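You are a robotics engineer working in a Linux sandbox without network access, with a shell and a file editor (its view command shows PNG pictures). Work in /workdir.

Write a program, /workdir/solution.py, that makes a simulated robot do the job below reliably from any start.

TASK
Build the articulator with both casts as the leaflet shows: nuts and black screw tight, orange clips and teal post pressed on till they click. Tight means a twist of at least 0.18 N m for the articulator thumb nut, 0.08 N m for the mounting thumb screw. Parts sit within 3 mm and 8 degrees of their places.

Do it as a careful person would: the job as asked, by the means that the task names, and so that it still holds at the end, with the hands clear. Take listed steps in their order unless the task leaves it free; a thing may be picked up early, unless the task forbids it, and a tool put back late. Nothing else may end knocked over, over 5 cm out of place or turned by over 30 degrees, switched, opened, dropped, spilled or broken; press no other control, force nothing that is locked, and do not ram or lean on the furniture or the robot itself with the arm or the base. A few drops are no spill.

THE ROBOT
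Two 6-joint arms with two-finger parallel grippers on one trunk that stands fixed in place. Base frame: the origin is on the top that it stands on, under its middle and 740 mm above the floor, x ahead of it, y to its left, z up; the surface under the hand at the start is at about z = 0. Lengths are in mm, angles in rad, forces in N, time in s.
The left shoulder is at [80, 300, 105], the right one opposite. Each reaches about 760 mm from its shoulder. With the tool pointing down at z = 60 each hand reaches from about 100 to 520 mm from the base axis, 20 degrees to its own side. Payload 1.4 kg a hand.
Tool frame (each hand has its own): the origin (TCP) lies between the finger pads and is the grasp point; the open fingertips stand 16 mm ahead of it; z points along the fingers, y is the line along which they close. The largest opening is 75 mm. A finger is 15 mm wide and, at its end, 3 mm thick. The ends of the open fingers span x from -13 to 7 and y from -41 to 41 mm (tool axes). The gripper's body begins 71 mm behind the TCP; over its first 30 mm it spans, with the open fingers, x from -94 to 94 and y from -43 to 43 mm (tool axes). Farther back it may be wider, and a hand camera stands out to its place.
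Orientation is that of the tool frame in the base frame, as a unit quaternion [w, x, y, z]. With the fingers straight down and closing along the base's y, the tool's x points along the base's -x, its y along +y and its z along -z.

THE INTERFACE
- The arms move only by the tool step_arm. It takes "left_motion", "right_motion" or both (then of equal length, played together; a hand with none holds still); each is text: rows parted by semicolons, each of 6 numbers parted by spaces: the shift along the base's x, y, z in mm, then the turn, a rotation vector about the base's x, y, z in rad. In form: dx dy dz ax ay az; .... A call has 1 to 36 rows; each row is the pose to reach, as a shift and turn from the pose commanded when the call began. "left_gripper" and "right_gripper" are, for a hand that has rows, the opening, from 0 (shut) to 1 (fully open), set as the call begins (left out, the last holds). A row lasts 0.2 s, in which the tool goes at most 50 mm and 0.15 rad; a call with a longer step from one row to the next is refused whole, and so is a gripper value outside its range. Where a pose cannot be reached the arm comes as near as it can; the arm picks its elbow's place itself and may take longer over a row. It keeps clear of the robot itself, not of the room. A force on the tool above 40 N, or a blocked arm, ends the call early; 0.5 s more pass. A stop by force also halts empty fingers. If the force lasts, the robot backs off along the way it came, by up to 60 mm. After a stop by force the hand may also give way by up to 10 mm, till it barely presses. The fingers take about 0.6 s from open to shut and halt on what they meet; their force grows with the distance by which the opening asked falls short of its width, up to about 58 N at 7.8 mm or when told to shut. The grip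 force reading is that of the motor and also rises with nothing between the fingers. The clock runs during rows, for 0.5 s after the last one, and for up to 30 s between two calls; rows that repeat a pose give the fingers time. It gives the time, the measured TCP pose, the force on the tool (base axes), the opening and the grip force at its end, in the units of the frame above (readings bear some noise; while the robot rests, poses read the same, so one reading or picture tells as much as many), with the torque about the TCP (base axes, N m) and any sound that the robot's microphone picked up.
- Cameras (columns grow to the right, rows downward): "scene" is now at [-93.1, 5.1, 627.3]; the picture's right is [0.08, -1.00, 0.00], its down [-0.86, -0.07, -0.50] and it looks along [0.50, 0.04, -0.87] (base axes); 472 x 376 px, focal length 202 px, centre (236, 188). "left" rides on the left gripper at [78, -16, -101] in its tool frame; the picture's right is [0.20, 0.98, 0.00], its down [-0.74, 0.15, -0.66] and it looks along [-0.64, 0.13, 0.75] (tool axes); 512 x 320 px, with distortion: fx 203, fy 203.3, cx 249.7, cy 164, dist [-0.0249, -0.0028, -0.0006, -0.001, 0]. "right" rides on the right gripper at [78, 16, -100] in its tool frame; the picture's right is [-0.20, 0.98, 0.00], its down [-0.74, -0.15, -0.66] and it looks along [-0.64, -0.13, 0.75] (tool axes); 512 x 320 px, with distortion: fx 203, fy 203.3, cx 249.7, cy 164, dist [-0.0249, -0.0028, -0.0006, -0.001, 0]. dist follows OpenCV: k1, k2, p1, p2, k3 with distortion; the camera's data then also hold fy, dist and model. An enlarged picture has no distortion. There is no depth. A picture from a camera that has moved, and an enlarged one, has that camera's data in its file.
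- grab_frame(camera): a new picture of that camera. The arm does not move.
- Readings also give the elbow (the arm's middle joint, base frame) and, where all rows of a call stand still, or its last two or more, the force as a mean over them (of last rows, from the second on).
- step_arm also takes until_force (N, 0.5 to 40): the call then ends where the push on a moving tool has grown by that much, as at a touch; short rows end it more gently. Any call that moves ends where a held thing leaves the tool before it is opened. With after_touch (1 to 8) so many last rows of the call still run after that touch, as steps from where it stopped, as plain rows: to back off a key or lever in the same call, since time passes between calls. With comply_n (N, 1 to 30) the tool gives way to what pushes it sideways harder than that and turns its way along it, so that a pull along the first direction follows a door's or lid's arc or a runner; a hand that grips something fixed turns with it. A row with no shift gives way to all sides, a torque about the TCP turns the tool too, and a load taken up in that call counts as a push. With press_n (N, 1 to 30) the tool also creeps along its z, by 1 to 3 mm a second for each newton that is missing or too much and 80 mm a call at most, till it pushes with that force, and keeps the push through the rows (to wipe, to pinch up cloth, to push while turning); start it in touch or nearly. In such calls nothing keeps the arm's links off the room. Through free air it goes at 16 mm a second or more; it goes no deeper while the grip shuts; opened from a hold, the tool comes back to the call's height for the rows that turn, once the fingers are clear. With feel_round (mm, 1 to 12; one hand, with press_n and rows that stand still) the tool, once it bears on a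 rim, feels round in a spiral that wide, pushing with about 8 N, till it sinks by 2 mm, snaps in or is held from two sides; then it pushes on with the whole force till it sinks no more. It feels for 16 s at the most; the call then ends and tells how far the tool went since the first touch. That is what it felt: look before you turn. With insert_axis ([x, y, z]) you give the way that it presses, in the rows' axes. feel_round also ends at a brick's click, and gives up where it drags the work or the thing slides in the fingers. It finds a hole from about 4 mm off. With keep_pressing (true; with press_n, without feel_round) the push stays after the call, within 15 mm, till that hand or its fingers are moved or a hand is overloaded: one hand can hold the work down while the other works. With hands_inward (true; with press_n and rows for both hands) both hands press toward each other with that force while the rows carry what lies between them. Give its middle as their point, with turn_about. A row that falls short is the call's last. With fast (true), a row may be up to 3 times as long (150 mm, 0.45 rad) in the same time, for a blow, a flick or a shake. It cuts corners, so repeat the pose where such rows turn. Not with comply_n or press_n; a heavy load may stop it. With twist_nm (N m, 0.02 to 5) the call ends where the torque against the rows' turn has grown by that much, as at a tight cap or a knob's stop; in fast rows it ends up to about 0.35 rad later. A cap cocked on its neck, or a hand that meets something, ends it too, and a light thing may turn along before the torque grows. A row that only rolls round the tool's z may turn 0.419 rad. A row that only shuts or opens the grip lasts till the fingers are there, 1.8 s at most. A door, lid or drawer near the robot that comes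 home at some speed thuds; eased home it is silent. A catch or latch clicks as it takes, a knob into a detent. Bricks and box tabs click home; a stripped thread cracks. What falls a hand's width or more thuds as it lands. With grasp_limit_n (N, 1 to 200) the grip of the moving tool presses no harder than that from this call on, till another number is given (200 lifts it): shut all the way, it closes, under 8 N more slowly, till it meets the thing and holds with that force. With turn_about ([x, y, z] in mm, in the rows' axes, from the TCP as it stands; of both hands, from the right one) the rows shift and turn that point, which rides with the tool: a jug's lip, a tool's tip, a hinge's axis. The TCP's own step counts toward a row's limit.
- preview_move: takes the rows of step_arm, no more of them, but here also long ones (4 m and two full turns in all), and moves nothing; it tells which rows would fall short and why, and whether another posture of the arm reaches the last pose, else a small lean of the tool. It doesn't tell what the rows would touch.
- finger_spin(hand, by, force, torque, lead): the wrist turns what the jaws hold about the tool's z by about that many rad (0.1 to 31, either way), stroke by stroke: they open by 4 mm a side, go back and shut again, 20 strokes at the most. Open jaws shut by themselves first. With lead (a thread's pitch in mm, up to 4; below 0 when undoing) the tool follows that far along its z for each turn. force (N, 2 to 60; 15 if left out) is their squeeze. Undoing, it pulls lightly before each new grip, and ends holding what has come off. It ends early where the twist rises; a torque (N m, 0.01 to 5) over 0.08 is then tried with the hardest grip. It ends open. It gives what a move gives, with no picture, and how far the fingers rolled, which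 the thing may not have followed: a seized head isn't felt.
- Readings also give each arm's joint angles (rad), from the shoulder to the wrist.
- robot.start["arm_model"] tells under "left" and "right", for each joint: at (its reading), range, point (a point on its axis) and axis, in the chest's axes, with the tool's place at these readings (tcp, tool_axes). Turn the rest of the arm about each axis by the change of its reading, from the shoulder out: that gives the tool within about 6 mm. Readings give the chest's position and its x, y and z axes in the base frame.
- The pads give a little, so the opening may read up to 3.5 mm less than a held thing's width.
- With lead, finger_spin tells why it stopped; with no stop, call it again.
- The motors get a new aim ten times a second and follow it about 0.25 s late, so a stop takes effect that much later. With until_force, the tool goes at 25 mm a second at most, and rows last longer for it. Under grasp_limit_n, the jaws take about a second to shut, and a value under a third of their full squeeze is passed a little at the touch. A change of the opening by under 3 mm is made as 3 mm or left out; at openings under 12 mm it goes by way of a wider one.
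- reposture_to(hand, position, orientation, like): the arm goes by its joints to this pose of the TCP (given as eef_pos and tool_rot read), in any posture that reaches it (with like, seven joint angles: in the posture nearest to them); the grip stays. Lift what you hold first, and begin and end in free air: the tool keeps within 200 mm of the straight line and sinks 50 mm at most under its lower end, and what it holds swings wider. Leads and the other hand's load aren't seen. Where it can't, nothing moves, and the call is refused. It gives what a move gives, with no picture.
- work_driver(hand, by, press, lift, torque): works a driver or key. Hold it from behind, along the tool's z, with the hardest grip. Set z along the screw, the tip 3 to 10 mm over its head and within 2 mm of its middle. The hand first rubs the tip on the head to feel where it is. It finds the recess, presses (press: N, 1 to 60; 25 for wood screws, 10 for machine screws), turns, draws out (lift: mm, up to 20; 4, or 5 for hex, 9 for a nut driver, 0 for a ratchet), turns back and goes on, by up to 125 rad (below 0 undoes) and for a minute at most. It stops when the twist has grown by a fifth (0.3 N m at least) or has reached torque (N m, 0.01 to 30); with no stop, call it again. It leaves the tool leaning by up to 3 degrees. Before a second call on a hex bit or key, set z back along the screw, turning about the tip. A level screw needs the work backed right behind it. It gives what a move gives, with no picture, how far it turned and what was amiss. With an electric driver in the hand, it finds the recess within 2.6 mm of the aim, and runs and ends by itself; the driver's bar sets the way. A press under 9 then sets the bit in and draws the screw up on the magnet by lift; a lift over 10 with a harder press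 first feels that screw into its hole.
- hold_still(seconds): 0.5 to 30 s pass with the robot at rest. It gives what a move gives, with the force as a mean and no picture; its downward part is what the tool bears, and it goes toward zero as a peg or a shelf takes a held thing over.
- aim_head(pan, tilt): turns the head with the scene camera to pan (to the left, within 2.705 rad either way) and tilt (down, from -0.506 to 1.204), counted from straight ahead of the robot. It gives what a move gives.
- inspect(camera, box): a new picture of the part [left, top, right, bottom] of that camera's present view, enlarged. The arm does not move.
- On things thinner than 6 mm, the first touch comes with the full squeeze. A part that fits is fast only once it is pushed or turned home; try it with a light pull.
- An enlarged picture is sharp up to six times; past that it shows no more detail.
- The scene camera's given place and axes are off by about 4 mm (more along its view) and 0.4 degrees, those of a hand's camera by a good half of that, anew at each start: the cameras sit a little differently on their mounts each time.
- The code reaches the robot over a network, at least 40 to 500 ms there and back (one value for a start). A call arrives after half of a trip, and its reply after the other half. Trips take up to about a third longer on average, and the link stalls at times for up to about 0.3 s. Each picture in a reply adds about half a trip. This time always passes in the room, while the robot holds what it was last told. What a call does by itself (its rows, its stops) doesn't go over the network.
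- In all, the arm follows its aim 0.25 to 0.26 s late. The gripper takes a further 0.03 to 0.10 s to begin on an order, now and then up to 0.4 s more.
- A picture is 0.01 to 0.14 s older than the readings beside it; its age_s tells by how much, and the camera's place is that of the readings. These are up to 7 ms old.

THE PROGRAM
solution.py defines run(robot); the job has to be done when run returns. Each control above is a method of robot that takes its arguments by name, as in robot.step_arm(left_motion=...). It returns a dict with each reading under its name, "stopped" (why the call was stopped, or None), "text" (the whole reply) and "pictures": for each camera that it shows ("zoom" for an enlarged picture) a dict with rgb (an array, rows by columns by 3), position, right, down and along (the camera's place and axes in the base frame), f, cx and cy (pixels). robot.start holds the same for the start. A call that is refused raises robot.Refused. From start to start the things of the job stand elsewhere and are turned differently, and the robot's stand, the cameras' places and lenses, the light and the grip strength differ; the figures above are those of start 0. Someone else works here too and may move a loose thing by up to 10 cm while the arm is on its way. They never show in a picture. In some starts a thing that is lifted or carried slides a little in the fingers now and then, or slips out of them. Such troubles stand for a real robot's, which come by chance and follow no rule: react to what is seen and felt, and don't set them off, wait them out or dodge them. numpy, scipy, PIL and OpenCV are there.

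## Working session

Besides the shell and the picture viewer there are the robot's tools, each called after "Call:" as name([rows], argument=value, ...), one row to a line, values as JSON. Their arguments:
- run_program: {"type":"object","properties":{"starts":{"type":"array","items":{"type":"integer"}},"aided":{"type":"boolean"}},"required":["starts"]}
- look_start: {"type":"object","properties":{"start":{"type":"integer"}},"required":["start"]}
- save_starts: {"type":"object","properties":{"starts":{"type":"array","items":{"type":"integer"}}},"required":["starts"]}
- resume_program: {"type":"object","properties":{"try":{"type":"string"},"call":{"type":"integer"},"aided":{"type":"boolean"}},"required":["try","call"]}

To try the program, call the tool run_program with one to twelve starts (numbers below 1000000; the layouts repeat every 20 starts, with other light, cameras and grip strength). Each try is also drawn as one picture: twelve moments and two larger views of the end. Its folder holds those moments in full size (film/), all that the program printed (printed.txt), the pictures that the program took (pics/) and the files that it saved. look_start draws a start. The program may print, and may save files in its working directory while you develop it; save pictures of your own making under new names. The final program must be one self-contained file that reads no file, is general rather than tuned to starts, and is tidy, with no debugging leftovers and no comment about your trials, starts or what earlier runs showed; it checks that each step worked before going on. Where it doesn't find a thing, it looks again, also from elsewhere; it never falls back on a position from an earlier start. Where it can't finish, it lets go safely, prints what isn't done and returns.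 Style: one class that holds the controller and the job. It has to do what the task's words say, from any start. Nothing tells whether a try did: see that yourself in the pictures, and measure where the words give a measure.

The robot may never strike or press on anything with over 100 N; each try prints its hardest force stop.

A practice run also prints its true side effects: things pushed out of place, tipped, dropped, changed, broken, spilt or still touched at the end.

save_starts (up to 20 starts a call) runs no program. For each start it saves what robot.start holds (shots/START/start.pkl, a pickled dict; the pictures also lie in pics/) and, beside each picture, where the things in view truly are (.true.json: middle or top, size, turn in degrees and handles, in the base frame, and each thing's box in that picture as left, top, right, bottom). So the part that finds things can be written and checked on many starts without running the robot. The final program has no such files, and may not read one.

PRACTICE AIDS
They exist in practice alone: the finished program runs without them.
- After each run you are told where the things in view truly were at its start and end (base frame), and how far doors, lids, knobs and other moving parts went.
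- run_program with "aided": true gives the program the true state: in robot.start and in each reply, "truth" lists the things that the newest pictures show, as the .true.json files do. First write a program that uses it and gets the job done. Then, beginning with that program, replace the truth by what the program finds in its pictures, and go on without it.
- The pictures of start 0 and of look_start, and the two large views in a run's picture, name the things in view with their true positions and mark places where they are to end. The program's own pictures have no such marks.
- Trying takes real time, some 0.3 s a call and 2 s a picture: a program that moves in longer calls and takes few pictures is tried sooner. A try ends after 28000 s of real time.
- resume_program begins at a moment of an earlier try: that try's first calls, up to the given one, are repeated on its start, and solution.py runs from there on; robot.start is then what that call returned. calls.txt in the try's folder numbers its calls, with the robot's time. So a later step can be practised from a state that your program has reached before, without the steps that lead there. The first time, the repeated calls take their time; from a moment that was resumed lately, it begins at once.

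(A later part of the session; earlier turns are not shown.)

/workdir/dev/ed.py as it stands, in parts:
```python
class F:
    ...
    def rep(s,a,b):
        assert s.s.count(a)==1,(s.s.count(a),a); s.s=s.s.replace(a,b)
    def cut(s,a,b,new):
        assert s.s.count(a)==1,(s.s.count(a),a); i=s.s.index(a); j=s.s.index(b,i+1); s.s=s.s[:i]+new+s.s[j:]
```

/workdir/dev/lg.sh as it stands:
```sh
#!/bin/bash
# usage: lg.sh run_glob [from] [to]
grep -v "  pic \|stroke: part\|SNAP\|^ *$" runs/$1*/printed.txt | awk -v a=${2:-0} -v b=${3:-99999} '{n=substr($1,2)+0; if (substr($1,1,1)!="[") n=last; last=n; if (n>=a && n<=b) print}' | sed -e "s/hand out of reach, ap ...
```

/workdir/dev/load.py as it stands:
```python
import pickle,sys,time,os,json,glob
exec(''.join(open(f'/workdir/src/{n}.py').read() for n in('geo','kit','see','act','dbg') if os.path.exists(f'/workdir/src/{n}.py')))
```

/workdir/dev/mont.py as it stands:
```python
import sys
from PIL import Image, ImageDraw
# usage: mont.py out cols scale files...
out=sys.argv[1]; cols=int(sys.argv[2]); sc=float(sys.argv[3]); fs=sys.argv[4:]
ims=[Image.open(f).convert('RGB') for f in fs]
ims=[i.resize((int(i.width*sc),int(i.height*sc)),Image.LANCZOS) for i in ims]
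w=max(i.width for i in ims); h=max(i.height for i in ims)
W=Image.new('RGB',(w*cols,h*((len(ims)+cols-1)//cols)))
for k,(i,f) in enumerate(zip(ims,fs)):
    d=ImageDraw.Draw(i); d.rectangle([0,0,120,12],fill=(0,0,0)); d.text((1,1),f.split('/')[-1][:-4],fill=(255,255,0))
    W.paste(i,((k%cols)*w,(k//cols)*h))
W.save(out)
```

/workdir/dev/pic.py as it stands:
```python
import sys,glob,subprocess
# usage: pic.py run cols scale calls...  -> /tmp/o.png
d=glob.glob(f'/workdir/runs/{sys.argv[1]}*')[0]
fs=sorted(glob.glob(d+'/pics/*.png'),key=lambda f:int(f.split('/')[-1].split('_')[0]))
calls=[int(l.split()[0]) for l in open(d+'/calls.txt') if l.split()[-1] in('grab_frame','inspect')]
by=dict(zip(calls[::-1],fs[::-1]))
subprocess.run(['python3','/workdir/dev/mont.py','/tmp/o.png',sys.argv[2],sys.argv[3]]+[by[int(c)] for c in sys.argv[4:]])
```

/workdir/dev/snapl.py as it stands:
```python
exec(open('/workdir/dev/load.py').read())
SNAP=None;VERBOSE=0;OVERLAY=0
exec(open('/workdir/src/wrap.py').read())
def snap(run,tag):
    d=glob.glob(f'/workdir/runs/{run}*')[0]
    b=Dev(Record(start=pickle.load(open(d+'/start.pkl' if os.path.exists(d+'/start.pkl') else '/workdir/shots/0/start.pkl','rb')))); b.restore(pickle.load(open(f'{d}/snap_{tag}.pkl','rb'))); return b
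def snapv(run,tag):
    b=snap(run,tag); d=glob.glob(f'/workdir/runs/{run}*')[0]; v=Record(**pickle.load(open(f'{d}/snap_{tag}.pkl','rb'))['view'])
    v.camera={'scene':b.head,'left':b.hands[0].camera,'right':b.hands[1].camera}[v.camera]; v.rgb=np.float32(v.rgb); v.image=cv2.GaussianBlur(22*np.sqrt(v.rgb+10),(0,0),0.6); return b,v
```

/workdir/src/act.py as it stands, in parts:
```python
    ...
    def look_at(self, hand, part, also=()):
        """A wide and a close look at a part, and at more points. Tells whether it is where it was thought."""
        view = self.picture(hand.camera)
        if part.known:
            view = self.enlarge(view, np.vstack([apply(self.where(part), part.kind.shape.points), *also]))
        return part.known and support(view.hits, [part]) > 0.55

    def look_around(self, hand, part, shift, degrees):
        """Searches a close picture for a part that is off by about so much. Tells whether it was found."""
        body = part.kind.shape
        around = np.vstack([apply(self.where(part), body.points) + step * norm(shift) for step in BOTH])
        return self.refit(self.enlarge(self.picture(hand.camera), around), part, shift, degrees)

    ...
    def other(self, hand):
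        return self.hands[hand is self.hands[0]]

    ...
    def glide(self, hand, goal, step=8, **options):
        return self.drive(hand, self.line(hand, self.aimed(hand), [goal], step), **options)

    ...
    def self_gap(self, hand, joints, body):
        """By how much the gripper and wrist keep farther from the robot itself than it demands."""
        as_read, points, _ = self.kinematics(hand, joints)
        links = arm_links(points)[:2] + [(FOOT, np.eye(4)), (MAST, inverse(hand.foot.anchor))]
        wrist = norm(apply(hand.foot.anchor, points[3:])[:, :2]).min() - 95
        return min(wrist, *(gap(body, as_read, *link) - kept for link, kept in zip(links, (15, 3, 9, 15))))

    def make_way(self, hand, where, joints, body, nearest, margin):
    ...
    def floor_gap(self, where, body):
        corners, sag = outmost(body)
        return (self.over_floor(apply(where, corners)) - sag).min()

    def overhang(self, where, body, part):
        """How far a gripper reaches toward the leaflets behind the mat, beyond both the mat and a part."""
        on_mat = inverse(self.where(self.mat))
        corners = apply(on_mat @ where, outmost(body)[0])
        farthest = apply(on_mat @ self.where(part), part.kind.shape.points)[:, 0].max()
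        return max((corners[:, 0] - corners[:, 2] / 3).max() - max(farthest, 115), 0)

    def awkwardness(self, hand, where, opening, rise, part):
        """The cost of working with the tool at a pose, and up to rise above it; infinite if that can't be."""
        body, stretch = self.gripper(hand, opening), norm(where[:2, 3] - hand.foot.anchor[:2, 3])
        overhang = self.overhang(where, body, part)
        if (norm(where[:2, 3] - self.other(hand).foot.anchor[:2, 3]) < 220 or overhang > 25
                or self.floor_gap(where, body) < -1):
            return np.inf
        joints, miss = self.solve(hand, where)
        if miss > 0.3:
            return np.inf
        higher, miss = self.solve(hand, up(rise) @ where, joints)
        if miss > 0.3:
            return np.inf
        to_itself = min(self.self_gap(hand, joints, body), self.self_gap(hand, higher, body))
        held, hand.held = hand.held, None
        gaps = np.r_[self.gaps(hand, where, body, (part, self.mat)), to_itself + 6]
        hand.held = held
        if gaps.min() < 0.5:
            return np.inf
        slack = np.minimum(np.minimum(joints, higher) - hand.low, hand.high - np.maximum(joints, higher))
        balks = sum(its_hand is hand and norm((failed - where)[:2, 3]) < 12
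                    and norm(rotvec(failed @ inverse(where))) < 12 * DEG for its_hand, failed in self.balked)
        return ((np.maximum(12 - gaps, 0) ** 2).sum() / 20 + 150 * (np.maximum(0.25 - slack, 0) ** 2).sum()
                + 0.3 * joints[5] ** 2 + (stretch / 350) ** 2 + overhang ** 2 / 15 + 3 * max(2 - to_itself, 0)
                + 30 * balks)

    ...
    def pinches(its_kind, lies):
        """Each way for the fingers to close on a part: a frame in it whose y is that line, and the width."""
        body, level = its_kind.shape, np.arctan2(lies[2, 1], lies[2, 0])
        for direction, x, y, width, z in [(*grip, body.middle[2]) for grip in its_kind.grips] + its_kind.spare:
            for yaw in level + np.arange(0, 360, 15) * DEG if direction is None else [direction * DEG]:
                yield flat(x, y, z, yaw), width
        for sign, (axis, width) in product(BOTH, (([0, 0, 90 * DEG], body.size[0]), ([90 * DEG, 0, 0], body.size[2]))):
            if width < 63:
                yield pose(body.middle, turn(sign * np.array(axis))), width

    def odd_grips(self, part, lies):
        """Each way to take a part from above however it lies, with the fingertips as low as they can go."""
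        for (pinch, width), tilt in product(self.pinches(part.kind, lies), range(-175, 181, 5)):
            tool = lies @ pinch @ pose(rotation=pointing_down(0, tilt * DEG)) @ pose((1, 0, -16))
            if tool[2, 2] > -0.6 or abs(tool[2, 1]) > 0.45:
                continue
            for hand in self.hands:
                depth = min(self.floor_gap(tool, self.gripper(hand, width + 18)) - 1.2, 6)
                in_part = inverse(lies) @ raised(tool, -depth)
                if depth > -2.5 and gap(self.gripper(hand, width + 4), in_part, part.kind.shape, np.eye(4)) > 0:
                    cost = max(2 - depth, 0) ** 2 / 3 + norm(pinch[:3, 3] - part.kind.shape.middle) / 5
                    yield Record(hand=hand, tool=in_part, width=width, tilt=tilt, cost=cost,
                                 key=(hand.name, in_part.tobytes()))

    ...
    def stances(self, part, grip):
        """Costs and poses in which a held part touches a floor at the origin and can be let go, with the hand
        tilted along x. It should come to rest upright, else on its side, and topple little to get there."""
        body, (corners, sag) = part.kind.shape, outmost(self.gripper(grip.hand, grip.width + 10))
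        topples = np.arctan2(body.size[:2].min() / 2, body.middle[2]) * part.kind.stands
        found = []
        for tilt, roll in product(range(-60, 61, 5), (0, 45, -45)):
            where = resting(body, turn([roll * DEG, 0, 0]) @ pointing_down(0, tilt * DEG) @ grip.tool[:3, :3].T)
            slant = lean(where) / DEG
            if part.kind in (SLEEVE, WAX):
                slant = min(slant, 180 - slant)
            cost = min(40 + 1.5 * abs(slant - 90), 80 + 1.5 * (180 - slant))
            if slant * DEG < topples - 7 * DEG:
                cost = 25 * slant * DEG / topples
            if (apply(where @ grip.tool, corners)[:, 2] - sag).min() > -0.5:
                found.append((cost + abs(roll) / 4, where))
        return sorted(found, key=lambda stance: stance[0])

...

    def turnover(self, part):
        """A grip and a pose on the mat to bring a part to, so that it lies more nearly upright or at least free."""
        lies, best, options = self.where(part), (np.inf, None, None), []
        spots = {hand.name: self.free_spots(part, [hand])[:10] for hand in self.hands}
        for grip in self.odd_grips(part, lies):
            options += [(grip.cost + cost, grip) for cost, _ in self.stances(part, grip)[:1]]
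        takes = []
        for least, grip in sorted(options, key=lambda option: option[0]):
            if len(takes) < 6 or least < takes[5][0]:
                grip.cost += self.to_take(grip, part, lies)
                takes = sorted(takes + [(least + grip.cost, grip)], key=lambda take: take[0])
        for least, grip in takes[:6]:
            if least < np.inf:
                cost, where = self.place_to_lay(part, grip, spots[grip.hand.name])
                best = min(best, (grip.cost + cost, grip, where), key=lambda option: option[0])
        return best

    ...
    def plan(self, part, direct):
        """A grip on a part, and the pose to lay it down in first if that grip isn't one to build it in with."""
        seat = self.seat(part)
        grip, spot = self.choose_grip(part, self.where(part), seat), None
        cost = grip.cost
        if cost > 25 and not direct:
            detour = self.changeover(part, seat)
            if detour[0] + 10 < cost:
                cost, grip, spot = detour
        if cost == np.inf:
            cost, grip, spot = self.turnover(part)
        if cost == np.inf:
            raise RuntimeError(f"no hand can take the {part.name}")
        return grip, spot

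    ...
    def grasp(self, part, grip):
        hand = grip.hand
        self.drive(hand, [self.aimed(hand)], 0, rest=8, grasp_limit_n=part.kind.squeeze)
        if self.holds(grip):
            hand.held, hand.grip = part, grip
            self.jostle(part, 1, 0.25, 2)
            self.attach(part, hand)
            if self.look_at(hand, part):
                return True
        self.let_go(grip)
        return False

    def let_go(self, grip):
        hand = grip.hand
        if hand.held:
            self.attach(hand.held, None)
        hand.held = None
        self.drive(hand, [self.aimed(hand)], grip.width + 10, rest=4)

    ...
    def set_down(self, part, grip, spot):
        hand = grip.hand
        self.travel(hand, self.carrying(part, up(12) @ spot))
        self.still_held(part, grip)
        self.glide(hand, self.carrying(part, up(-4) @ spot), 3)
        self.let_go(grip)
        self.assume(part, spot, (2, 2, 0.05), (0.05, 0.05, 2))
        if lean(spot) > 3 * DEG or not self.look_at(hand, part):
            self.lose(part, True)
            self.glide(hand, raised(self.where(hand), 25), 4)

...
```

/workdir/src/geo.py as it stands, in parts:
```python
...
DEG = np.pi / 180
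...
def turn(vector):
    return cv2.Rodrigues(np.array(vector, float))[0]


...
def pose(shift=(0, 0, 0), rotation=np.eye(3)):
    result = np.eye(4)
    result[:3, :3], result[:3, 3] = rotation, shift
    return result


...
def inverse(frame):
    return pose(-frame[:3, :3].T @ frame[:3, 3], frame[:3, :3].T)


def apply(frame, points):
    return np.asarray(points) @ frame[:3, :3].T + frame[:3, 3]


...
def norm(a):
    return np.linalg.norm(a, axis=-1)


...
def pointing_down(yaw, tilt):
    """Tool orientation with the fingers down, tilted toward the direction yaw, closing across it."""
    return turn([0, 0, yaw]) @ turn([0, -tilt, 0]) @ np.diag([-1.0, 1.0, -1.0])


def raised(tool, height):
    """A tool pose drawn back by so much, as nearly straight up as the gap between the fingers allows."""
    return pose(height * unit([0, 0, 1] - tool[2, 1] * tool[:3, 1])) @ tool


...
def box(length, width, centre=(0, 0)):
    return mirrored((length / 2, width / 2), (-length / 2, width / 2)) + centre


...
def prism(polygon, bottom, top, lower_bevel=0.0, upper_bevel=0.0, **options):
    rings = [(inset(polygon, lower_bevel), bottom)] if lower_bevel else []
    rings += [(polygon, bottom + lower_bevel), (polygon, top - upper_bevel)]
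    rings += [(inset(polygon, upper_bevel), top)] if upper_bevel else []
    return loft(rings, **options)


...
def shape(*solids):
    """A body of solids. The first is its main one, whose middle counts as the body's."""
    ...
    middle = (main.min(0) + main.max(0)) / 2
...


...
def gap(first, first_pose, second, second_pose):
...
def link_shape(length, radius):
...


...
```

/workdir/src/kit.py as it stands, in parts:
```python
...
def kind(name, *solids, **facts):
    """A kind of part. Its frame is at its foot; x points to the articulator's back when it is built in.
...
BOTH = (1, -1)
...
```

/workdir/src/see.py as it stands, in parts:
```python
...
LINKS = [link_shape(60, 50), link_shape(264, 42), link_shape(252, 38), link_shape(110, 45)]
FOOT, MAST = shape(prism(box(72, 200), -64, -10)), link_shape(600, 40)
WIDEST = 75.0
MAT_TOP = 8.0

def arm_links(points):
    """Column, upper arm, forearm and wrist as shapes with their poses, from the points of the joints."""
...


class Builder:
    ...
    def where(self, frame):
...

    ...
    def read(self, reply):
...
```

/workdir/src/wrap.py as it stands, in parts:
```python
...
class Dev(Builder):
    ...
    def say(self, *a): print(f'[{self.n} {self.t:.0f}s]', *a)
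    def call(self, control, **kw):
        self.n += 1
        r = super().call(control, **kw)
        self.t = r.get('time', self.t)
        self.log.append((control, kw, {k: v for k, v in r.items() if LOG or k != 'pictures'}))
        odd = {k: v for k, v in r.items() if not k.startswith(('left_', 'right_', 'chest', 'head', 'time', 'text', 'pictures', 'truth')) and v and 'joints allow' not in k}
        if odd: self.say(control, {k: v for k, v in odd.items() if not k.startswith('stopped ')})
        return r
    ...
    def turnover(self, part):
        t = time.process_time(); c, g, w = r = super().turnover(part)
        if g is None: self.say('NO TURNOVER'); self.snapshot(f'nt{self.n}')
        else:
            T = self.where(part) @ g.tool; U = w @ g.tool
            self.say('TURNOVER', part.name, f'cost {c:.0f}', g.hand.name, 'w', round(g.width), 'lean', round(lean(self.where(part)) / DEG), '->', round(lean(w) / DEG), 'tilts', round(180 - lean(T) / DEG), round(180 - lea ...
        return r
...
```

```bash
cd /workdir && sed -i "s/and 'joints allow' not in k}/and 'joints allow' not in k and k != 'stops so far'}/" src/wrap.py; W=230 dev/lg.sh 037_start7 800 822 | grep -v "stops so far': '1, the hardest at 40 N'}$"; sed -n 815,821p runs/037_start7/calls.txt | cut -c1-420; python3 dev/pic.py 037_start7 3 1 814 815 816 817 819 820 2>&1 | tail -1
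```

```text
[801 1584s] misfit 0.52 [ 0.2 -0.3 -0.1] [ 0. -1. -0.1]
[804 1588s] step_arm {'heard': 'snap'}
[805 1589s] PRESS True [11.1, 14.7, 18.2, -0.9]
[809 1592s] misfit 1.26 [ 0.8 -0.1 -0.2] [ 0.4 -1.6 0.8]
[809 1592s] placed clip (14) [ 74.84 19.95 104.97 0.36 -1.57 0.79] base [232.6 81.89 8.12 -0.01 -0. -0.16]
[809 1592s] grip post (15) left yaw 0 tilt 15 cost 1.9 1.0s take seat
[820 1608s] grasp True 13.7 tool miss [-0.2 0.25 -0.33] at [173.4 228. 8.1 0.8 0.8 0.2]
[821 1611s] DROPPED post (15) [223. 159. 76.]
Trying again: dropped.
[822 1613s] SEARCH post (15)
815 1604.8 s grab_frame
816 1605.2 s inspect
817 1606.7 s step_arm
818 1607.7 s step_arm
819 1607.8 s grab_frame
820 1608.2 s inspect
821 1611.3 s step_arm
KeyError: 814
```

```bash
cd /workdir && grep -n "passed its limit" runs/*/printed.txt | sed -e 's/the force on the tool passed its limit//' | cut -c1-150; grep -E "^\[81[0-9]" runs/037_start7/printed.txt | cut -c1-330; ls runs/037_start7/pics | tail -3; cat dev/pic.py
```

```text
runs/029_start6/printed.txt:61:[428 583s] step_arm {'stopped': 'stopped in row 4 (right hand):  at 44 N (the readings are from after the stop); the co
runs/037_start7/printed.txt:217:[818 1608s] step_arm {'stopped': 'stopped in row 1 (left hand):  at 40 N (the readings are from after the stop); the c
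[818 1608s] step_arm {'stopped': 'stopped in row 1 (left hand): the force on the tool passed its limit at 40 N (the readings are from after the stop); the commanded pose is now the measured one', 'stops so far': '1, the hardest at 40 N'}
995_zoom.png
999_left.json
999_left.png
import sys,glob,subprocess
# usage: pic.py run cols scale calls...  -> /tmp/o.png
d=glob.glob(f'/workdir/runs/{sys.argv[1]}*')[0]
fs=sorted(glob.glob(d+'/pics/*.png'),key=lambda f:int(f.split('/')[-1].split('_')[0]))
calls=[int(l.split()[0]) for l in open(d+'/calls.txt') if l.split()[-1] in('grab_frame','inspect')]
by=dict(zip(calls[::-1],fs[::-1]))
subprocess.run(['python3','/workdir/dev/mont.py','/tmp/o.png',sys.argv[2],sys.argv[3]]+[by[int(c)] for c in sys.argv[4:]])
```

```bash
cd /workdir && cp -r src src_v7 && sed -n 272,365p src/see.py && cat dev/ed.py
```

```text
        lines = self.outlines(view, things, fingers=self.mat in things)
        for line in lines:
            points, pixels = line.points, project(view, line.points)
            slopes = np.stack([((project(view, points + 0.01 * axis) - pixels) * line.normals).sum(1)
                               for axis in np.eye(3)], 1) / 0.01
            rows = np.c_[slopes, cross(points, slopes)]
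            line.noise = np.hypot(0.3, line.rough * norm(slopes))
            doubt = np.sqrt(np.abs(((rows @ (line.rates @ self.spread @ line.rates.T)) * rows).sum(1)))
            line.reach = 1.2 + 2.5 * line.noise + share * np.minimum(2.5 * doubt, 4 + view.focal[0] / 100)
            line.offsets, strength = find_edges(view, pixels, line.normals, line.reach)
            line.valid = strength > 9
            line.target = line.offsets + rows @ (line.rates @ (self.state - origin))
            line.rows = np.c_[rows, line.noise[:, None] * np.c_[np.full(len(rows), 0.5), 0.35 * line.normals]]
            line.misses = line.offsets
        return lines

    def fit(self, view, things, origin):
        """One Kalman step from the state origin, begun at the present state. Returns, for each thing's name,
        which points of its outline then lie on edges."""
        size = len(self.state)
        for share in (1, 0.5, 0.2, 0):
            lines = self.measure(view, things, share, origin)
            for _ in range(4):
                information, pull, solved = np.zeros((size, size)), np.zeros(size), []
                for line in lines:
                    weights = line.valid / line.noise ** 2 / (1 + len(line.noise) / 60)
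                    weights = weights / (1 + (line.misses / (0.35 * line.reach)) ** 2) ** 2
                    normal = (line.rows.T * weights) @ np.c_[line.rows, line.target]
                    extra = np.linalg.solve(normal[6:, 6:9] + np.eye(3), normal[6:])
                    reduced = normal[:6] - normal[:6, 6:9] @ extra
                    information += line.rates.T @ reduced[:, :6] @ line.rates
                    pull += line.rates.T @ reduced[:, 9]
                    solved.append(extra)
                posterior = np.linalg.solve(np.eye(size) + self.spread @ information, self.spread)
                self.state = origin + posterior @ pull
                for line, extra in zip(lines, solved):
                    six = line.rates @ (self.state - origin)
                    line.misses = line.target - line.rows @ np.r_[six, extra[:, 9] - extra[:, :6] @ six]
        self.spread = (posterior + posterior.T) / 2
        return {line.frame.name: line.valid & (np.abs(line.misses) < 2.2 * line.noise) for line in lines}

    def take_in(self, view):
        """Corrects the state with a picture, unless it makes no sense. A part that doesn't fit is searched for
        close by; failing that it is left out, and is unknown if the bare mat shows in its place."""
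        origin, prior, things = self.state.copy(), self.spread.copy(), self.shown()
        held = next((t for t in things if t.parent in self.hands), None)
        rates = self.relative(self.mat, view.camera)[1]
        unsure, shifted = np.trace(rates[3:] @ prior @ rates[3:].T) > (0.8 * DEG) ** 2, []
        while True:
            self.state, self.spread = origin.copy(), prior.copy()
            still = [t for t in things if t is not held]
            if unsure:
                self.snap(view, still, rates, 6000)
            for part in (t for t in shifted if t in things):
                if part is held:
                    self.loosen(held, (4, 0.5, 4), (2, 8, 2), inverse(held.anchor) @ up(8))
                else:
                    self.loosen(part, (1.2, 1.2, 0.2), (0, 0, 1.2))
                self.snap(view, [part], self.relative(part, view.camera)[1], 1500 if part is held else 300)
            view.hits.update(self.fit(view, things, origin))
            shares = [support(view.hits, [t]) for t in still if support(view.hits, [t], None) is not None]
            if unsure and (len(shares) < 3 or np.median(shares) < 0.65):
                self.state, self.spread, view.hits = origin, prior, {}
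                return False
            poor = [t for t in things[1:] if support(view.hits, [t], 1) < (0.6 if t in shifted else 0.5)]
            if held in things and held not in poor + shifted:
                change = (self.state - origin)[held.slot]
                poor += [held] * bool(change @ np.linalg.pinv(prior[held.slot, held.slot]) @ change > 16)
            if not poor:
                return True
            for thing in poor:
                if (thing.parent is not None or thing is self.base) and thing not in shifted:
                    shifted.append(thing)
                else:
                    thing.known = thing.parent is not None or not self.bare(view, thing)
                    things.remove(thing)

    def refit(self, view, thing, shift, degrees):
        """Searches for a thing round where it was thought to be. Tells whether it was found there."""
        state, spread, family = self.state.copy(), self.spread.copy(), self.family(thing)
        self.loosen(thing, shift, degrees, up(thing.kind.shape.high[2] / 2))
        self.snap(view, family, self.relative(thing, view.camera)[1], 4000)
        view.hits.update(self.fit(view, family, state))
        if support(view.hits, family) > 0.72:
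            return True
        self.state, self.spread = state, spread
        return False

    # ------------------------------------------------------------------ finding things

    def mat_colour(self, view):
        """The mat's colour as this camera sees it."""
        spots = self.random.uniform(-1, 1, (4000, 3)) * [110, 470, 0]
        spots = apply(self.relative(self.mat, view.camera)[0], spots)
class F:
    def __init__(s,n): s.p=f'/workdir/src/{n}.py'; s.s=open(s.p).read()
    def __enter__(s): return s
    def __exit__(s,t,*a):
        if t is None: open(s.p,'w').write(s.s)
    def rep(s,a,b):
        assert s.s.count(a)==1,(s.s.count(a),a); s.s=s.s.replace(a,b)
    def cut(s,a,b,new):
        assert s.s.count(a)==1,(s.s.count(a),a); i=s.s.index(a); j=s.s.index(b,i+1); s.s=s.s[:i]+new+s.s[j:]
```

```bash
cd /workdir && python3 - <<'E'
exec(open('dev/ed.py').read())
with F('see') as f:
    f.rep('''FOOT, MAST = shape(prism(box(72, 200), -64, -10)), link_shape(600, 40)
''','''FOOT, MAST = shape(prism(box(72, 200), -64, -10)), link_shape(600, 40)
PARKED = link_shape(300, 62)                                   # what an arm that is turned away takes up
''')
with F('act') as f:
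    f.rep('''        links = arm_links(points)[:2] + [(FOOT, np.eye(4)), (MAST, inverse(hand.foot.anchor))]
        wrist = norm(apply(hand.foot.anchor, points[3:])[:, :2]).min() - 95
        return min(wrist, *(gap(body, as_read, *link) - kept for link, kept in zip(links, (15, 3, 9, 15))))
''','''        trunk = inverse(hand.foot.anchor)
        beside = trunk @ self.other(hand).foot.anchor
        links = arm_links(points)[:2] + [(FOOT, np.eye(4)), (FOOT, beside), (PARKED, beside), (MAST, trunk)]
        wrist = norm(apply(hand.foot.anchor, points[3:])[:, :2]).min() - 95
        return min(wrist, *(gap(body, as_read, *link) - kept for link, kept in zip(links, (15, 3, 9, 9, 9, 15))))
''')
    f.rep('''        overhang = self.overhang(where, body, part)
        if (norm(where[:2, 3] - self.other(hand).foot.anchor[:2, 3]) < 220 or overhang > 25
                or self.floor_gap(where, body) < -1):
            return np.inf
''','''        overhang, intrudes = self.overhang(where, body, part), norm((where - self.other(hand).foot.anchor)[:2, 3]) < 220
        if overhang > 25 or self.floor_gap(where, body) < -1:
            return np.inf
''')
    f.rep("                + 30 * balks)","                + 30 * balks + 60 * intrudes)")
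    f.cut('''        for sign, (axis, width) in product(BOTH, (([0, 0, 90''','''    def odd_grips''','''        length, _, height = body.size
        across = [(0, [0, 0, 90], length)] + [(share * length, [90, 0, 0], height) for share in (0, 0.28, -0.28)]
        for sign, (x, degrees, width) in product(BOTH, across):
            if width < 63:
                yield pose(body.middle + [x, 0, 0], turn(sign * DEG * np.array(degrees))), width

''')
    f.rep('''    def odd_grips(self, part, lies):
        """Each way to take a part from above however it lies, with the fingertips as low as they can go."""
        for (pinch, width), tilt in product(self.pinches(part.kind, lies), range(-175, 181, 5)):
            tool = lies @ pinch @ pose(rotation=pointing_down(0, tilt * DEG)) @ pose((1, 0, -16))
''','''    def odd_grips(self, part, lies, slants=(0,)):
        """Each way to take a part from above however it lies, with the fingertips as low as they can go and the
        fingers askew to its faces by one of some slants, in degrees."""
        tilts = range(-180, 180, 5 if len(slants) == 1 else 10)
        for (pinch, width), tilt, slant in product(self.pinches(part.kind, lies), tilts, slants):
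            rotation = pointing_down(0, tilt * DEG) @ turn([slant * DEG, 0, 0])
            tool = lies @ pinch @ pose(rotation=rotation) @ pose((1, 0, -16))
''')
    f.rep("cost = max(2 - depth, 0) ** 2 / 3 + norm(pinch[:3, 3] - part.kind.shape.middle) / 5","cost = max(2 - depth, 0) ** 2 / 3 + norm(pinch[:3, 3] - part.kind.shape.middle) / 5 + abs(slant)")
    f.rep("    def turnover(self, part):","    def turnover(self, part, slants):")
    f.rep("for grip in self.odd_grips(part, lies):\n            options","for grip in self.odd_grips(part, lies, slants):\n            options")
    f.rep('''        if cost == np.inf:
            cost, grip, spot = self.turnover(part)
''','''        for slants in ((0,), (10, -10, 20, -20)):
            if cost == np.inf:
                cost, grip, spot = self.turnover(part, slants)
''')
    f.rep('''            if self.look_at(hand, part):
                return True
        self.let_go(grip)''','''            if self.look_at(hand, part) or part.fallen and self.look_around(hand, part, (2, 2, 2), (8, 8, 8)):
                return True
        self.let_go(grip)''')
with F('wrap') as f:
    f.rep("def turnover(self, part):","def turnover(self, part, *a):"); f.rep("super().turnover(part)","super().turnover(part, *a)")
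    f.rep("        if odd: self.say","        for h in ('left', 'right'):\n            F = r.get(h + '_wrist_force')\n            if F is not None and h + '_motion' in kw and norm(np.array(F)) > 26: self.say('FORCE', h, F)\n        if odd: self.say")
E
cat > dev/tp.py <<'E'
exec(open('/workdir/dev/snapl.py').read())
os.chdir('/tmp')
for a in sys.argv[1:]:
    b=snap(*a.split(':')); part=b.parts[b.done]; print(a)
    try: b.plan(part,False)
    except RuntimeError as e: print(e)
E
python3 dev/tp.py 037_start1:nt117 037_start5:nt136 037_start2:nt162 037_start8:nt810
```

```text
037_start1:nt117
[117 0s] no grip bridge (3) 0.0s
[117 0s] no grip bridge (3) 0.0s
[117 0s] grip bridge (3) left yaw 90 tilt 15 cost 1.2 0.8s  seat
[117 0s] changeover inf None
[117 0s] NO TURNOVER
[117 0s] SNAP nt117
[117 0s] TURNOVER bridge (3) cost 77 left w 12 lean 90 -> 35 tilts 22 45 to [199. -49.] 3s
037_start5:nt136
[136 0s] no grip bridge (3) 0.0s
[136 0s] no grip bridge (3) 0.0s
[136 0s] grip bridge (3) left yaw 90 tilt 15 cost 1.1 0.8s  seat
[136 0s] changeover inf None
[136 0s] TURNOVER bridge (3) cost 71 left w 12 lean 90 -> 45 tilts 40 48 to [228. -85.] 3s
037_start2:nt162
[162 0s] no grip thumb nut (4) 1.1s
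[162 0s] no grip thumb nut (4) 1.1s
[162 0s] grip thumb nut (4) left yaw 0 tilt 15 cost 0.7 0.9s  seat
[162 0s] changeover inf None
[162 0s] NO TURNOVER
[162 0s] SNAP nt162
[162 0s] TURNOVER thumb nut (4) cost 44 left w 28 lean 1 -> 9 tilts 22 20 to [229. 315.] 12s
037_start8:nt810
[810 0s] no grip clip (14) 0.0s
[810 0s] no grip clip (14) 0.0s
[810 0s] grip clip (14) left yaw 180 tilt 10 cost 2.4 0.4s  seat
[810 0s] changeover inf None
[810 0s] NO TURNOVER
[810 0s] SNAP nt810
[810 0s] TURNOVER clip (14) cost 121 left w 13 lean 92 -> 101 tilts 21 55 to [269. 305.] 4s
```

```bash
cd /workdir && python3 - <<'E'
exec(open('dev/ed.py').read())
with F('act') as f:
    f.rep("or part.fallen and self.look_around(hand, part, (2, 2, 2)","or self.look_around(hand, part, (2, 2, 2)")
E
python3 dev/make.py --snap 037_start1:nt117 --stop 3
```

```text
/workdir/runs/037_start1 call 117
```

Call:
resume_program(try="/workdir/runs/037_start1", call=117, aided=true)

```text
start 1: the program ran to its end; ended at 1168 s after 441 calls; force stops 0; side effects: none; picture: runs/038_start1/film.png
truly, at the start (base frame, mm): column sleeve middle [286.0, 215.0, 39.0], turned -90.0 degrees; column sleeve middle [286.0, 265.0, 39.0], turned -90.0 degrees; hinge bridge middle [233.0, 315.0, 26.0], turned 0.0 degrees; pin table middle [266.0, -395.0, 14.0], turned -90.0 degrees; lower mounting plate middle [186.0, -220.0, 16.0], turned -90.0 degrees; lower study cast middle [184.0, -310.0, 22.0], turned -90.0 degrees; upper study cast middle [270.0, -315.0, 25.0], turned -90.0 degrees; upper mounting plate middle [274.0, -225.0, 14.0], turned -90.0 degrees; upper arm middle [236.0, 385.0, 23.0], turned -90.0 degrees; incisal pin middle [191.0, 460.0, 56.0], turned -90.0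 degrees; articulator thumb nut middle [344.0, -240.0, 16.0], turned -90.0 degrees; hinge clip middle [231.0, 210.0, 15.0], turned -90.0 degrees; articulator thumb nut middle [344.0, -305.0, 16.0], turned -90.0 degrees; hinge clip middle [231.0, 262.0, 15.0], turned -90.0 degrees; jaw leaflet middle [551.0, 255.0, 133.0], turned -90.0 degrees; articulator leaflet middle [546.0, -225.0, 133.0], turned -82.0 degrees
truly, at the end (base frame, mm): column sleeve middle [310.0, 25.0, 53.0], turned -123.0 degrees; column sleeve middle [310.0, 145.0, 53.0], turned -111.0 degrees; hinge bridge middle [310.0, 85.0, 102.0], turned 90.0 degrees; lower mounting plate middle [186.0, -220.0, 16.0], turned -90.0 degrees; lower study cast middle [184.0, -310.0, 22.0], turned -90.0 degrees; wax bite middle [182.0, -398.0, 13.0], turned -90.0 degrees; upper study cast middle [270.0, -315.0, 25.0], turned -90.0 degrees; upper mounting plate middle [274.0, -225.0, 14.0], turned -90.0 degrees; upper arm middle [236.0, 385.0, 23.0], turned -90.0 degrees; articulator thumb nut middle [344.0, -240.0, 16.0], turned -90.0 degrees; hinge clip middle [204.0, 162.0, 15.0], turned 14.0 degrees; articulator thumb nut middle [344.0, -305.0, 16.0], turned -90.0 degrees; hinge clip middle [231.0, 262.0, 15.0], turned -90.0 degrees; mounting thumb screw middle [236.0, 460.0, 32.0], turned -90.0 degrees; rest post middle [176.0, 230.0, 22.0], turned -90.0 degrees; articulator base middle [243.0, 85.0, 61.0], turned -90.0 degrees
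no grip bridge (3) 0.0s
[429 918s] TURNOVER bridge (3) cost 61 right w 12 lean 90 -> 45 tilts 5 57 to [233. -96.] 3s
[439 938s] grasp True 11.7 tool miss [ 0.6  -0.63 -0.07] at [239.2 -45.2  19.9  27.9 112.  111.5]
[442 947s]   pic r 203  [-0.4 -0.6 -0.1  0.2  0.1 -0.3] mat:100 bas:94 sle1:94 sle2:96 bri3:83 low6:39  inhand [ 0.1 -0.1  0.1  0.2 -0.1 -0.1]
[446 953s] SEARCH bridge (3)
[457 983s] RECOGNISE bridge (3) 3 [235. -93.] score 0.67 share 0.98 [226. -67.  20.] lean 89
[459 983s] no grip bridge (3) 0.0s
[459 983s] TURNOVER bridge (3) cost 60 right w 12 lean 90 -> 45 tilts 15 57 to [198. -96.] 3s
[469 1003s] grasp True 11.7 tool miss [ 0.8  -2.83 -0.1 ] at [225.6 -84.9  19.8   0.9 127.  126.6]
[472 1011s]   pic r 203  [-0.7 -0.3 -0.   0.2  0.  -0.1] mat:100 bas:85 sle1:87 sle2:75 bri3:88 low6:44 upp12:84  inhand [-0.1 -0.2  0.   0.1  0.1 -0.2]
[476 1018s] SEARCH bridge (3)
[487 1047s] RECOGNISE bridge (3) 3 [200. -92.] score 0.66 share 0.94 [181. -70.  20.] lean 90
[489 1047s] no grip bridge (3) 0.0s
[489 1047s] TURNOVER bridge (3) cost 60 right w 12 lean 90 -> 45 tilts 15 57 to [198. -96.] 3s
[492 1061s]   pic r 350  [ 0.1 -0.  -0.  -0.  -0.   0. ] mat:100 bas:52 bri3:86 low6:86 upp11:80 rig:100  
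[499 1068s] grasp True 11.7 tool miss [ 0.66 -1.18 -0.07] at [ 184.9  -87.2   20.    12.8 -121.1 -120.8]
[502 1079s]   pic r 203  [-0.1 -0.   0.1  0.2  0.1 -0. ] mat:100 bas:87 sle1:96 sle2:83 bri3:85 low6:50 upp12:78  inhand [-0.1 -0.2  0.1  0.1  0.1 -0. ]
[506 1085s] SEARCH bridge (3)
[517 1114s] RECOGNISE bridge (3) 3 [200. -92.] score 0.67 share 0.97 [ 189. -100.   25.] lean 1
[519 1114s] grip bridge (3) right yaw 15 tilt 25 cost 3.3 0.9s take seat
[529 1136s] grasp True 23.7 tool miss [ 0.82  0.12 -0.51] at [ 188.8 -100.4    7.8    0.4   -0.1   14.5]
[533 1146s]   misfit 0.74 [ 0.1 -0.4 26.5] [ 0.2 -0.2  0.3]
[536 1149s]   misfit 4.99 [-1.5 -4.5 32.8] [0.6 0.8 0.1]
[539 1151s]   misfit 3.62 [-1.4 -3.2 32.2] [ 0.4  0.7 -0. ]
[542 1154s]   misfit 1.79 [-1.  -1.2 32.6] [-0.   0.5 -0.1]
[545 1157s]   misfit 1.72 [-1.2 -0.9 31.8] [ 0.1  0.4 -0.2]
[548 1160s]   misfit 1.51 [-1.4  0.2 31.6] [ 0.1  0.2 -0. ]
[551 1162s]   misfit 0.97 [-0.8  0.3 19.5] [-0.   0.4  0.1]
[554 1165s]   misfit 1.06 [-0.2  0.9 -0. ] [-0.4 -0.1  0. ]
[558 1168s]   misfit 0.6 [-0.4  0.4 -0.1] [ 0.5 -0.1  0. ]
[558 1168s] placed bridge (3) [73.64  0.37 75.92  0.47  0.26 90.  ] base [241.01  82.14   8.02   0.01  -0.04  -0.29]
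[558 1168s] SNAP 3
real clock 00:44:06
real time 1097 cpu 163
```

```bash
cd /workdir; W=150 dev/lg.sh 038_start1 | grep -v "no grip\|changeover\|misfit\| grip " | head -60
```

```text
[117 0s] NO TURNOVER
[117 0s] TURNOVER bridge (3) cost 77 left w 12 lean 90 -> 35 tilts 22 45 to [199. -49.] 3s
[129 256s] grasp True 11.7 tool miss [ 0.34 -2.36 -1.88] at [314.6 177.2 23.3 35.5 117.2 100.4]
[137 275s] SEARCH bridge (3)
[150 316s] RECOGNISE bridge (3) 3 [201. -52.] score 0.69 share 0.96 [224. -71. 20.] lean 90
[152 316s] TURNOVER bridge (3) cost 60 right w 12 lean 90 -> 45 tilts 5 55 to [ 232. -135.] 3s
[162 338s] grasp True 11.7 tool miss [-0.9 -0.95 0.05] at [211.5 -58. 20. 85. 34.6 34.7]
[169 354s] SEARCH bridge (3)
[180 380s] RECOGNISE bridge (3) 3 [ 235. -132.] score 0.69 share 0.97 [ 263. -136. 26.] lean 90
[182 380s] TURNOVER bridge (3) cost 60 right w 12 lean 90 -> 45 tilts 5 60 to [ 267. -135.] 3s
[193 407s] grasp True 11.7 tool miss [-0.8 -1.37 0.06] at [ 245. -140.4 26.7 58.7 80.5 74.8]
[200 421s] SEARCH bridge (3)
[211 447s] RECOGNISE bridge (3) 3 [ 270. -132.] score 0.51 share 0.92 [ 294. -149. 25.] lean 103
[213 447s] TURNOVER bridge (3) cost 60 right w 12 lean 90 -> 45 tilts 5 55 to [ 232. -135.] 5s
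[224 474s] grasp True 11.7 tool miss [ 0.61 -0.91 0.05] at [ 277.7 -146.9 27.5 70.4 63.9 56.8]
[231 490s] SEARCH bridge (3)
[242 516s] RECOGNISE bridge (3) 3 [ 235. -132.] score 0.68 share 0.96 [ 261. -140. 26.] lean 91
[244 516s] TURNOVER bridge (3) cost 61 right w 12 lean 90 -> 45 tilts 20 46 to [233. -56.] 5s
[255 542s] grasp True 11.7 tool miss [-0.28 -0.79 -0.06] at [ 243.5 -141. 26.2 63.2 74.4 69.2]
[262 557s] SEARCH bridge (3)
[272 579s] RECOGNISE bridge (3) 3 [236. -52.] score 0.67 share 0.98 [258. -34. 19.] lean 87
[274 579s] TURNOVER bridge (3) cost 61 right w 12 lean 90 -> 45 tilts 5 55 to [ 232. -135.] 7s
[286 616s] grasp True 11.7 tool miss [-0.24 -0.05 0.03] at [244.9 -45.7 19.8 43.3 99.3 99.5]
[293 630s] SEARCH bridge (3)
[304 656s] RECOGNISE bridge (3) 3 [ 235. -132.] score 0.68 share 0.96 [ 259. -138. 26.] lean 91
[306 656s] TURNOVER bridge (3) cost 60 right w 12 lean 90 -> 45 tilts 5 60 to [ 267. -135.] 3s
[317 682s] grasp True 11.7 tool miss [-0.08 -1.11 0.13] at [ 240.7 -141.5 26.8 59.5 78.9 74. ]
[324 696s] SEARCH bridge (3)
[335 722s] RECOGNISE bridge (3) 3 [ 270. -133.] score 0.69 share 0.95 [ 295. -149. 27.] lean 91
[337 722s] TURNOVER bridge (3) cost 60 right w 12 lean 90 -> 45 tilts 4 60 to [ 267. -135.] 4s
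[348 747s] grasp True 11.7 tool miss [-0.42 -1.11 0.09] at [ 277.9 -145.8 27.3 70.7 64.4 57.1]
[355 763s] SEARCH bridge (3)
[366 788s] RECOGNISE bridge (3) 3 [ 270. -133.] score 0.66 share 0.91 [ 282. -152. 20.] lean 89
[368 788s] TURNOVER bridge (3) cost 60 right w 12 lean 90 -> 45 tilts 5 55 to [ 232. -136.] 4s
[379 814s] grasp True 11.7 tool miss [-0.06 0.07 0.03] at [ 265.5 -145.5 20.3 78. 53.3 53.3]
[386 829s] SEARCH bridge (3)
[397 854s] RECOGNISE bridge (3) 3 [ 235. -133.] score 0.68 share 0.97 [ 260. -134. 26.] lean 90
[399 854s] TURNOVER bridge (3) cost 61 right w 12 lean 90 -> 45 tilts 5 48 to [233. -56.] 4s
[410 881s] grasp True 11.7 tool miss [ 0.2 -1.07 0.1 ] at [ 241.6 -139.1 26.6 58.5 80.6 75. ]
[417 896s] SEARCH bridge (3)
[427 918s] RECOGNISE bridge (3) 3 [236. -53.] score 0.67 share 0.98 [247. -30. 20.] lean 90
[429 918s] TURNOVER bridge (3) cost 61 right w 12 lean 90 -> 45 tilts 5 57 to [233. -96.] 3s
[439 938s] grasp True 11.7 tool miss [ 0.6 -0.63 -0.07] at [239.2 -45.2 19.9 27.9 112. 111.5]
[446 953s] SEARCH bridge (3)
[457 983s] RECOGNISE bridge (3) 3 [235. -93.] score 0.67 share 0.98 [226. -67. 20.] lean 89
[459 983s] TURNOVER bridge (3) cost 60 right w 12 lean 90 -> 45 tilts 15 57 to [198. -96.] 3s
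[469 1003s] grasp True 11.7 tool miss [ 0.8 -2.83 -0.1 ] at [225.6 -84.9 19.8 0.9 127. 126.6]
[476 1018s] SEARCH bridge (3)
[487 1047s] RECOGNISE bridge (3) 3 [200. -92.] score 0.66 share 0.94 [181. -70. 20.] lean 90
[489 1047s] TURNOVER bridge (3) cost 60 right w 12 lean 90 -> 45 tilts 15 57 to [198. -96.] 3s
[499 1068s] grasp True 11.7 tool miss [ 0.66 -1.18 -0.07] at [ 184.9 -87.2 20. 12.8 -121.1 -120.8]
[506 1085s] SEARCH bridge (3)
[517 1114s] RECOGNISE bridge (3) 3 [200. -92.] score 0.67 share 0.97 [ 189. -100. 25.] lean 1
[529 1136s] grasp True 23.7 tool miss [ 0.82 0.12 -0.51] at [ 188.8 -100.4 7.8 0.4 -0.1 14.5]
[558 1168s] placed bridge (3) [73.64 0.37 75.92 0.47 0.26 90. ] base [241.01 82.14 8.02 0.01 -0.04 -0.29]
real clock 00:44:06
real time 1097 cpu 163
```

```bash
cd /workdir && sed -n 1,3p runs/038_start1/calls.txt; awk '$1>=162 && $1<=174' runs/038_start1/calls.txt | tr '\n' ';'; python3 dev/pic.py 038_start1 3 1 160 164 165 171 172 174
```

```text
1 1.1 s aim_head
2 1.2 s grab_frame
3 1.5 s grab_frame
162 338.9 s inspect;163 340.8 s step_arm;164 347.7 s step_arm;165 347.8 s grab_frame;166 348.1 s inspect;167 350.3 s step_arm;168 352.1 s step_arm;169 354.5 s step_arm;170 356.6 s step_arm;171 364.4 s step_arm;172 365.4 s step_arm;173 365.4 s grab_frame;174 365.6 s inspect;Traceback (most recent call last):
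  File "/workdir/dev/pic.py", line 7, in <module>
    subprocess.run(['python3','/workdir/dev/mont.py','/tmp/o.png',sys.argv[2],sys.argv[3]]+[by[int(c)] for c in sys.argv[4:]])
                                                                                            ~~^^^^^^^^
KeyError: 160
```

```bash
cd /workdir && python3 dev/pic.py 038_start1 3 1 161 165 166 173 174 178
```

```text
Traceback (most recent call last):
  File "/workdir/dev/pic.py", line 7, in <module>
    subprocess.run(['python3','/workdir/dev/mont.py','/tmp/o.png',sys.argv[2],sys.argv[3]]+[by[int(c)] for c in sys.argv[4:]])
                                                                                            ~~^^^^^^^^
KeyError: 178
```

View /tmp/o.png

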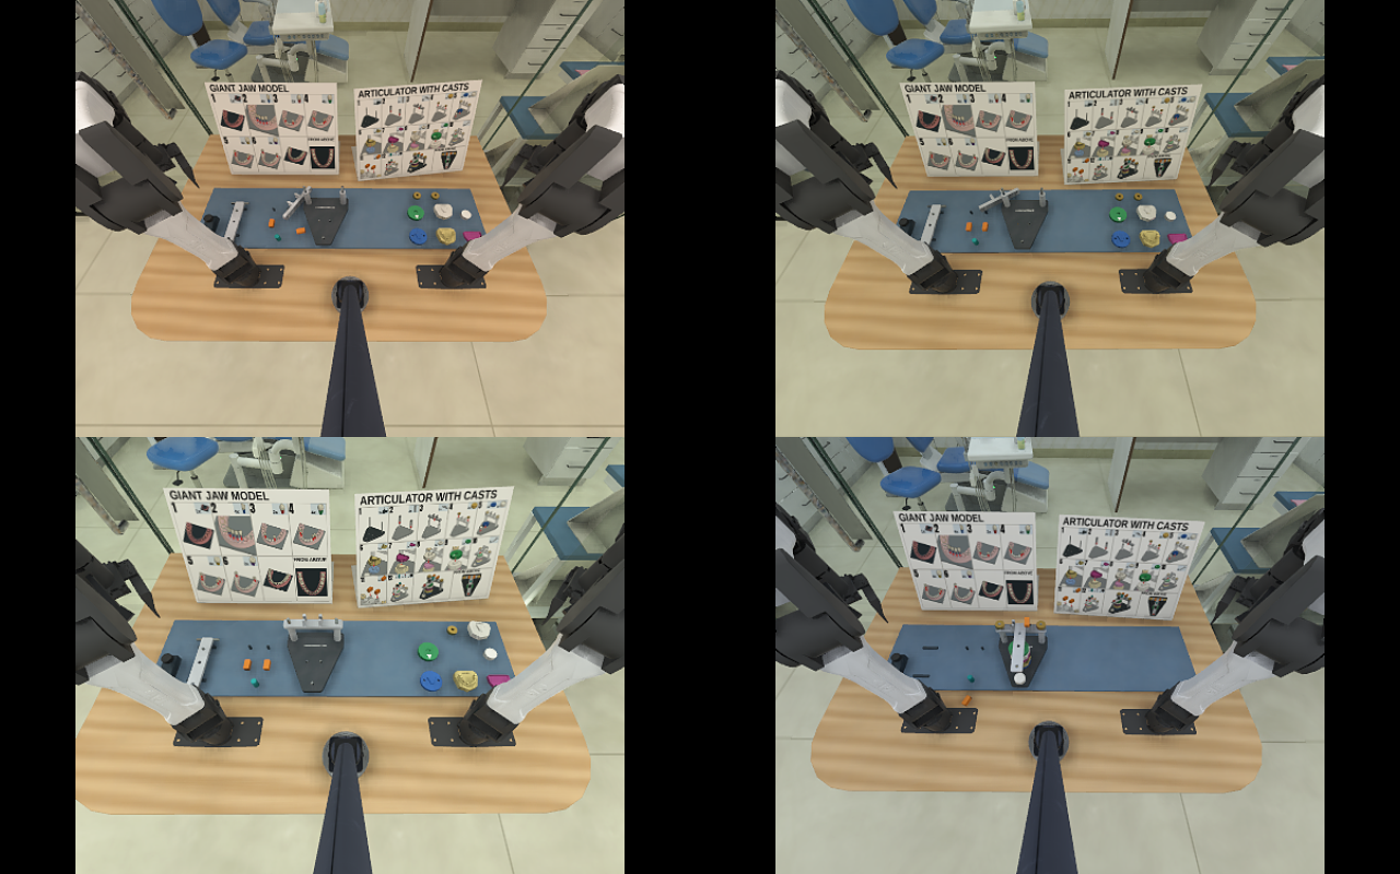

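```bash
cd /workdir && sed -i 's/\[by\[int(c)\] for c in sys.argv\[4:\]\]/[by[min(by,key=lambda k:abs(k-int(c)))] for c in sys.argv[4:]]/' dev/pic.py && python3 dev/pic.py 038_start1 3 0.9 161 165 166 173 174 177 && echo ok
```

```text
ok
```

View /tmp/o.png

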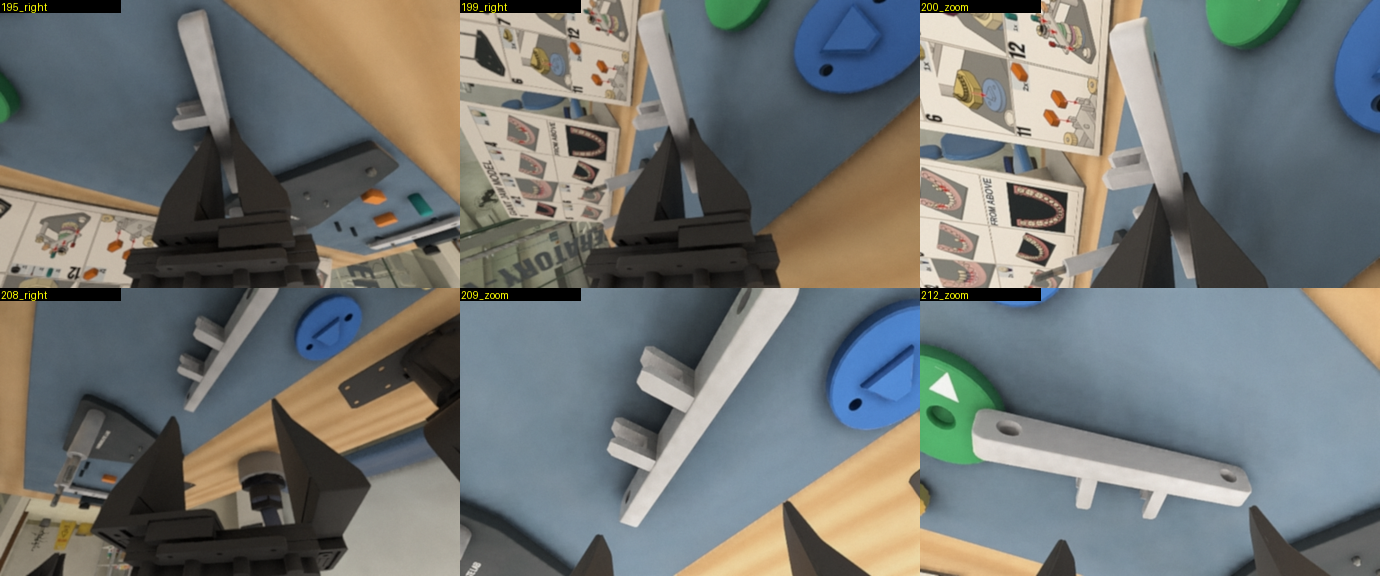

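```bash
cd /workdir && python3 - <<'E'
exec(open('dev/ed.py').read())
with F('act') as f:
    f.rep("found.append((cost + abs(roll) / 4, where))","found.append((cost + abs(roll) / 4 + apply(where, body.middle)[2] / 2, where))")
    f.rep("self.glide(hand, raised(self.where(hand), 25), 4)","self.glide(hand, raised(self.where(hand), 35), 4)")
E
python3 dev/tp.py 037_start1:nt117 037_start5:nt136 037_start2:nt162 037_start8:nt810 | grep " TURNOVER "; python3 dev/make.py --snap 037_start5:nt136 --stop 3
```

```text
[117 0s] TURNOVER bridge (3) cost 79 left w 12 lean 90 -> 45 tilts 30 50 to [ 199. -128.] 7s
[136 0s] TURNOVER bridge (3) cost 82 left w 12 lean 90 -> 45 tilts 30 50 to [ 194. -125.] 7s
[162 0s] TURNOVER thumb nut (4) cost 49 left w 28 lean 1 -> 9 tilts 22 20 to [229. 315.] 13s
[810 0s] TURNOVER clip (14) cost 129 left w 13 lean 92 -> 101 tilts 21 55 to [269. 305.] 5s
/workdir/runs/037_start5 call 136
```

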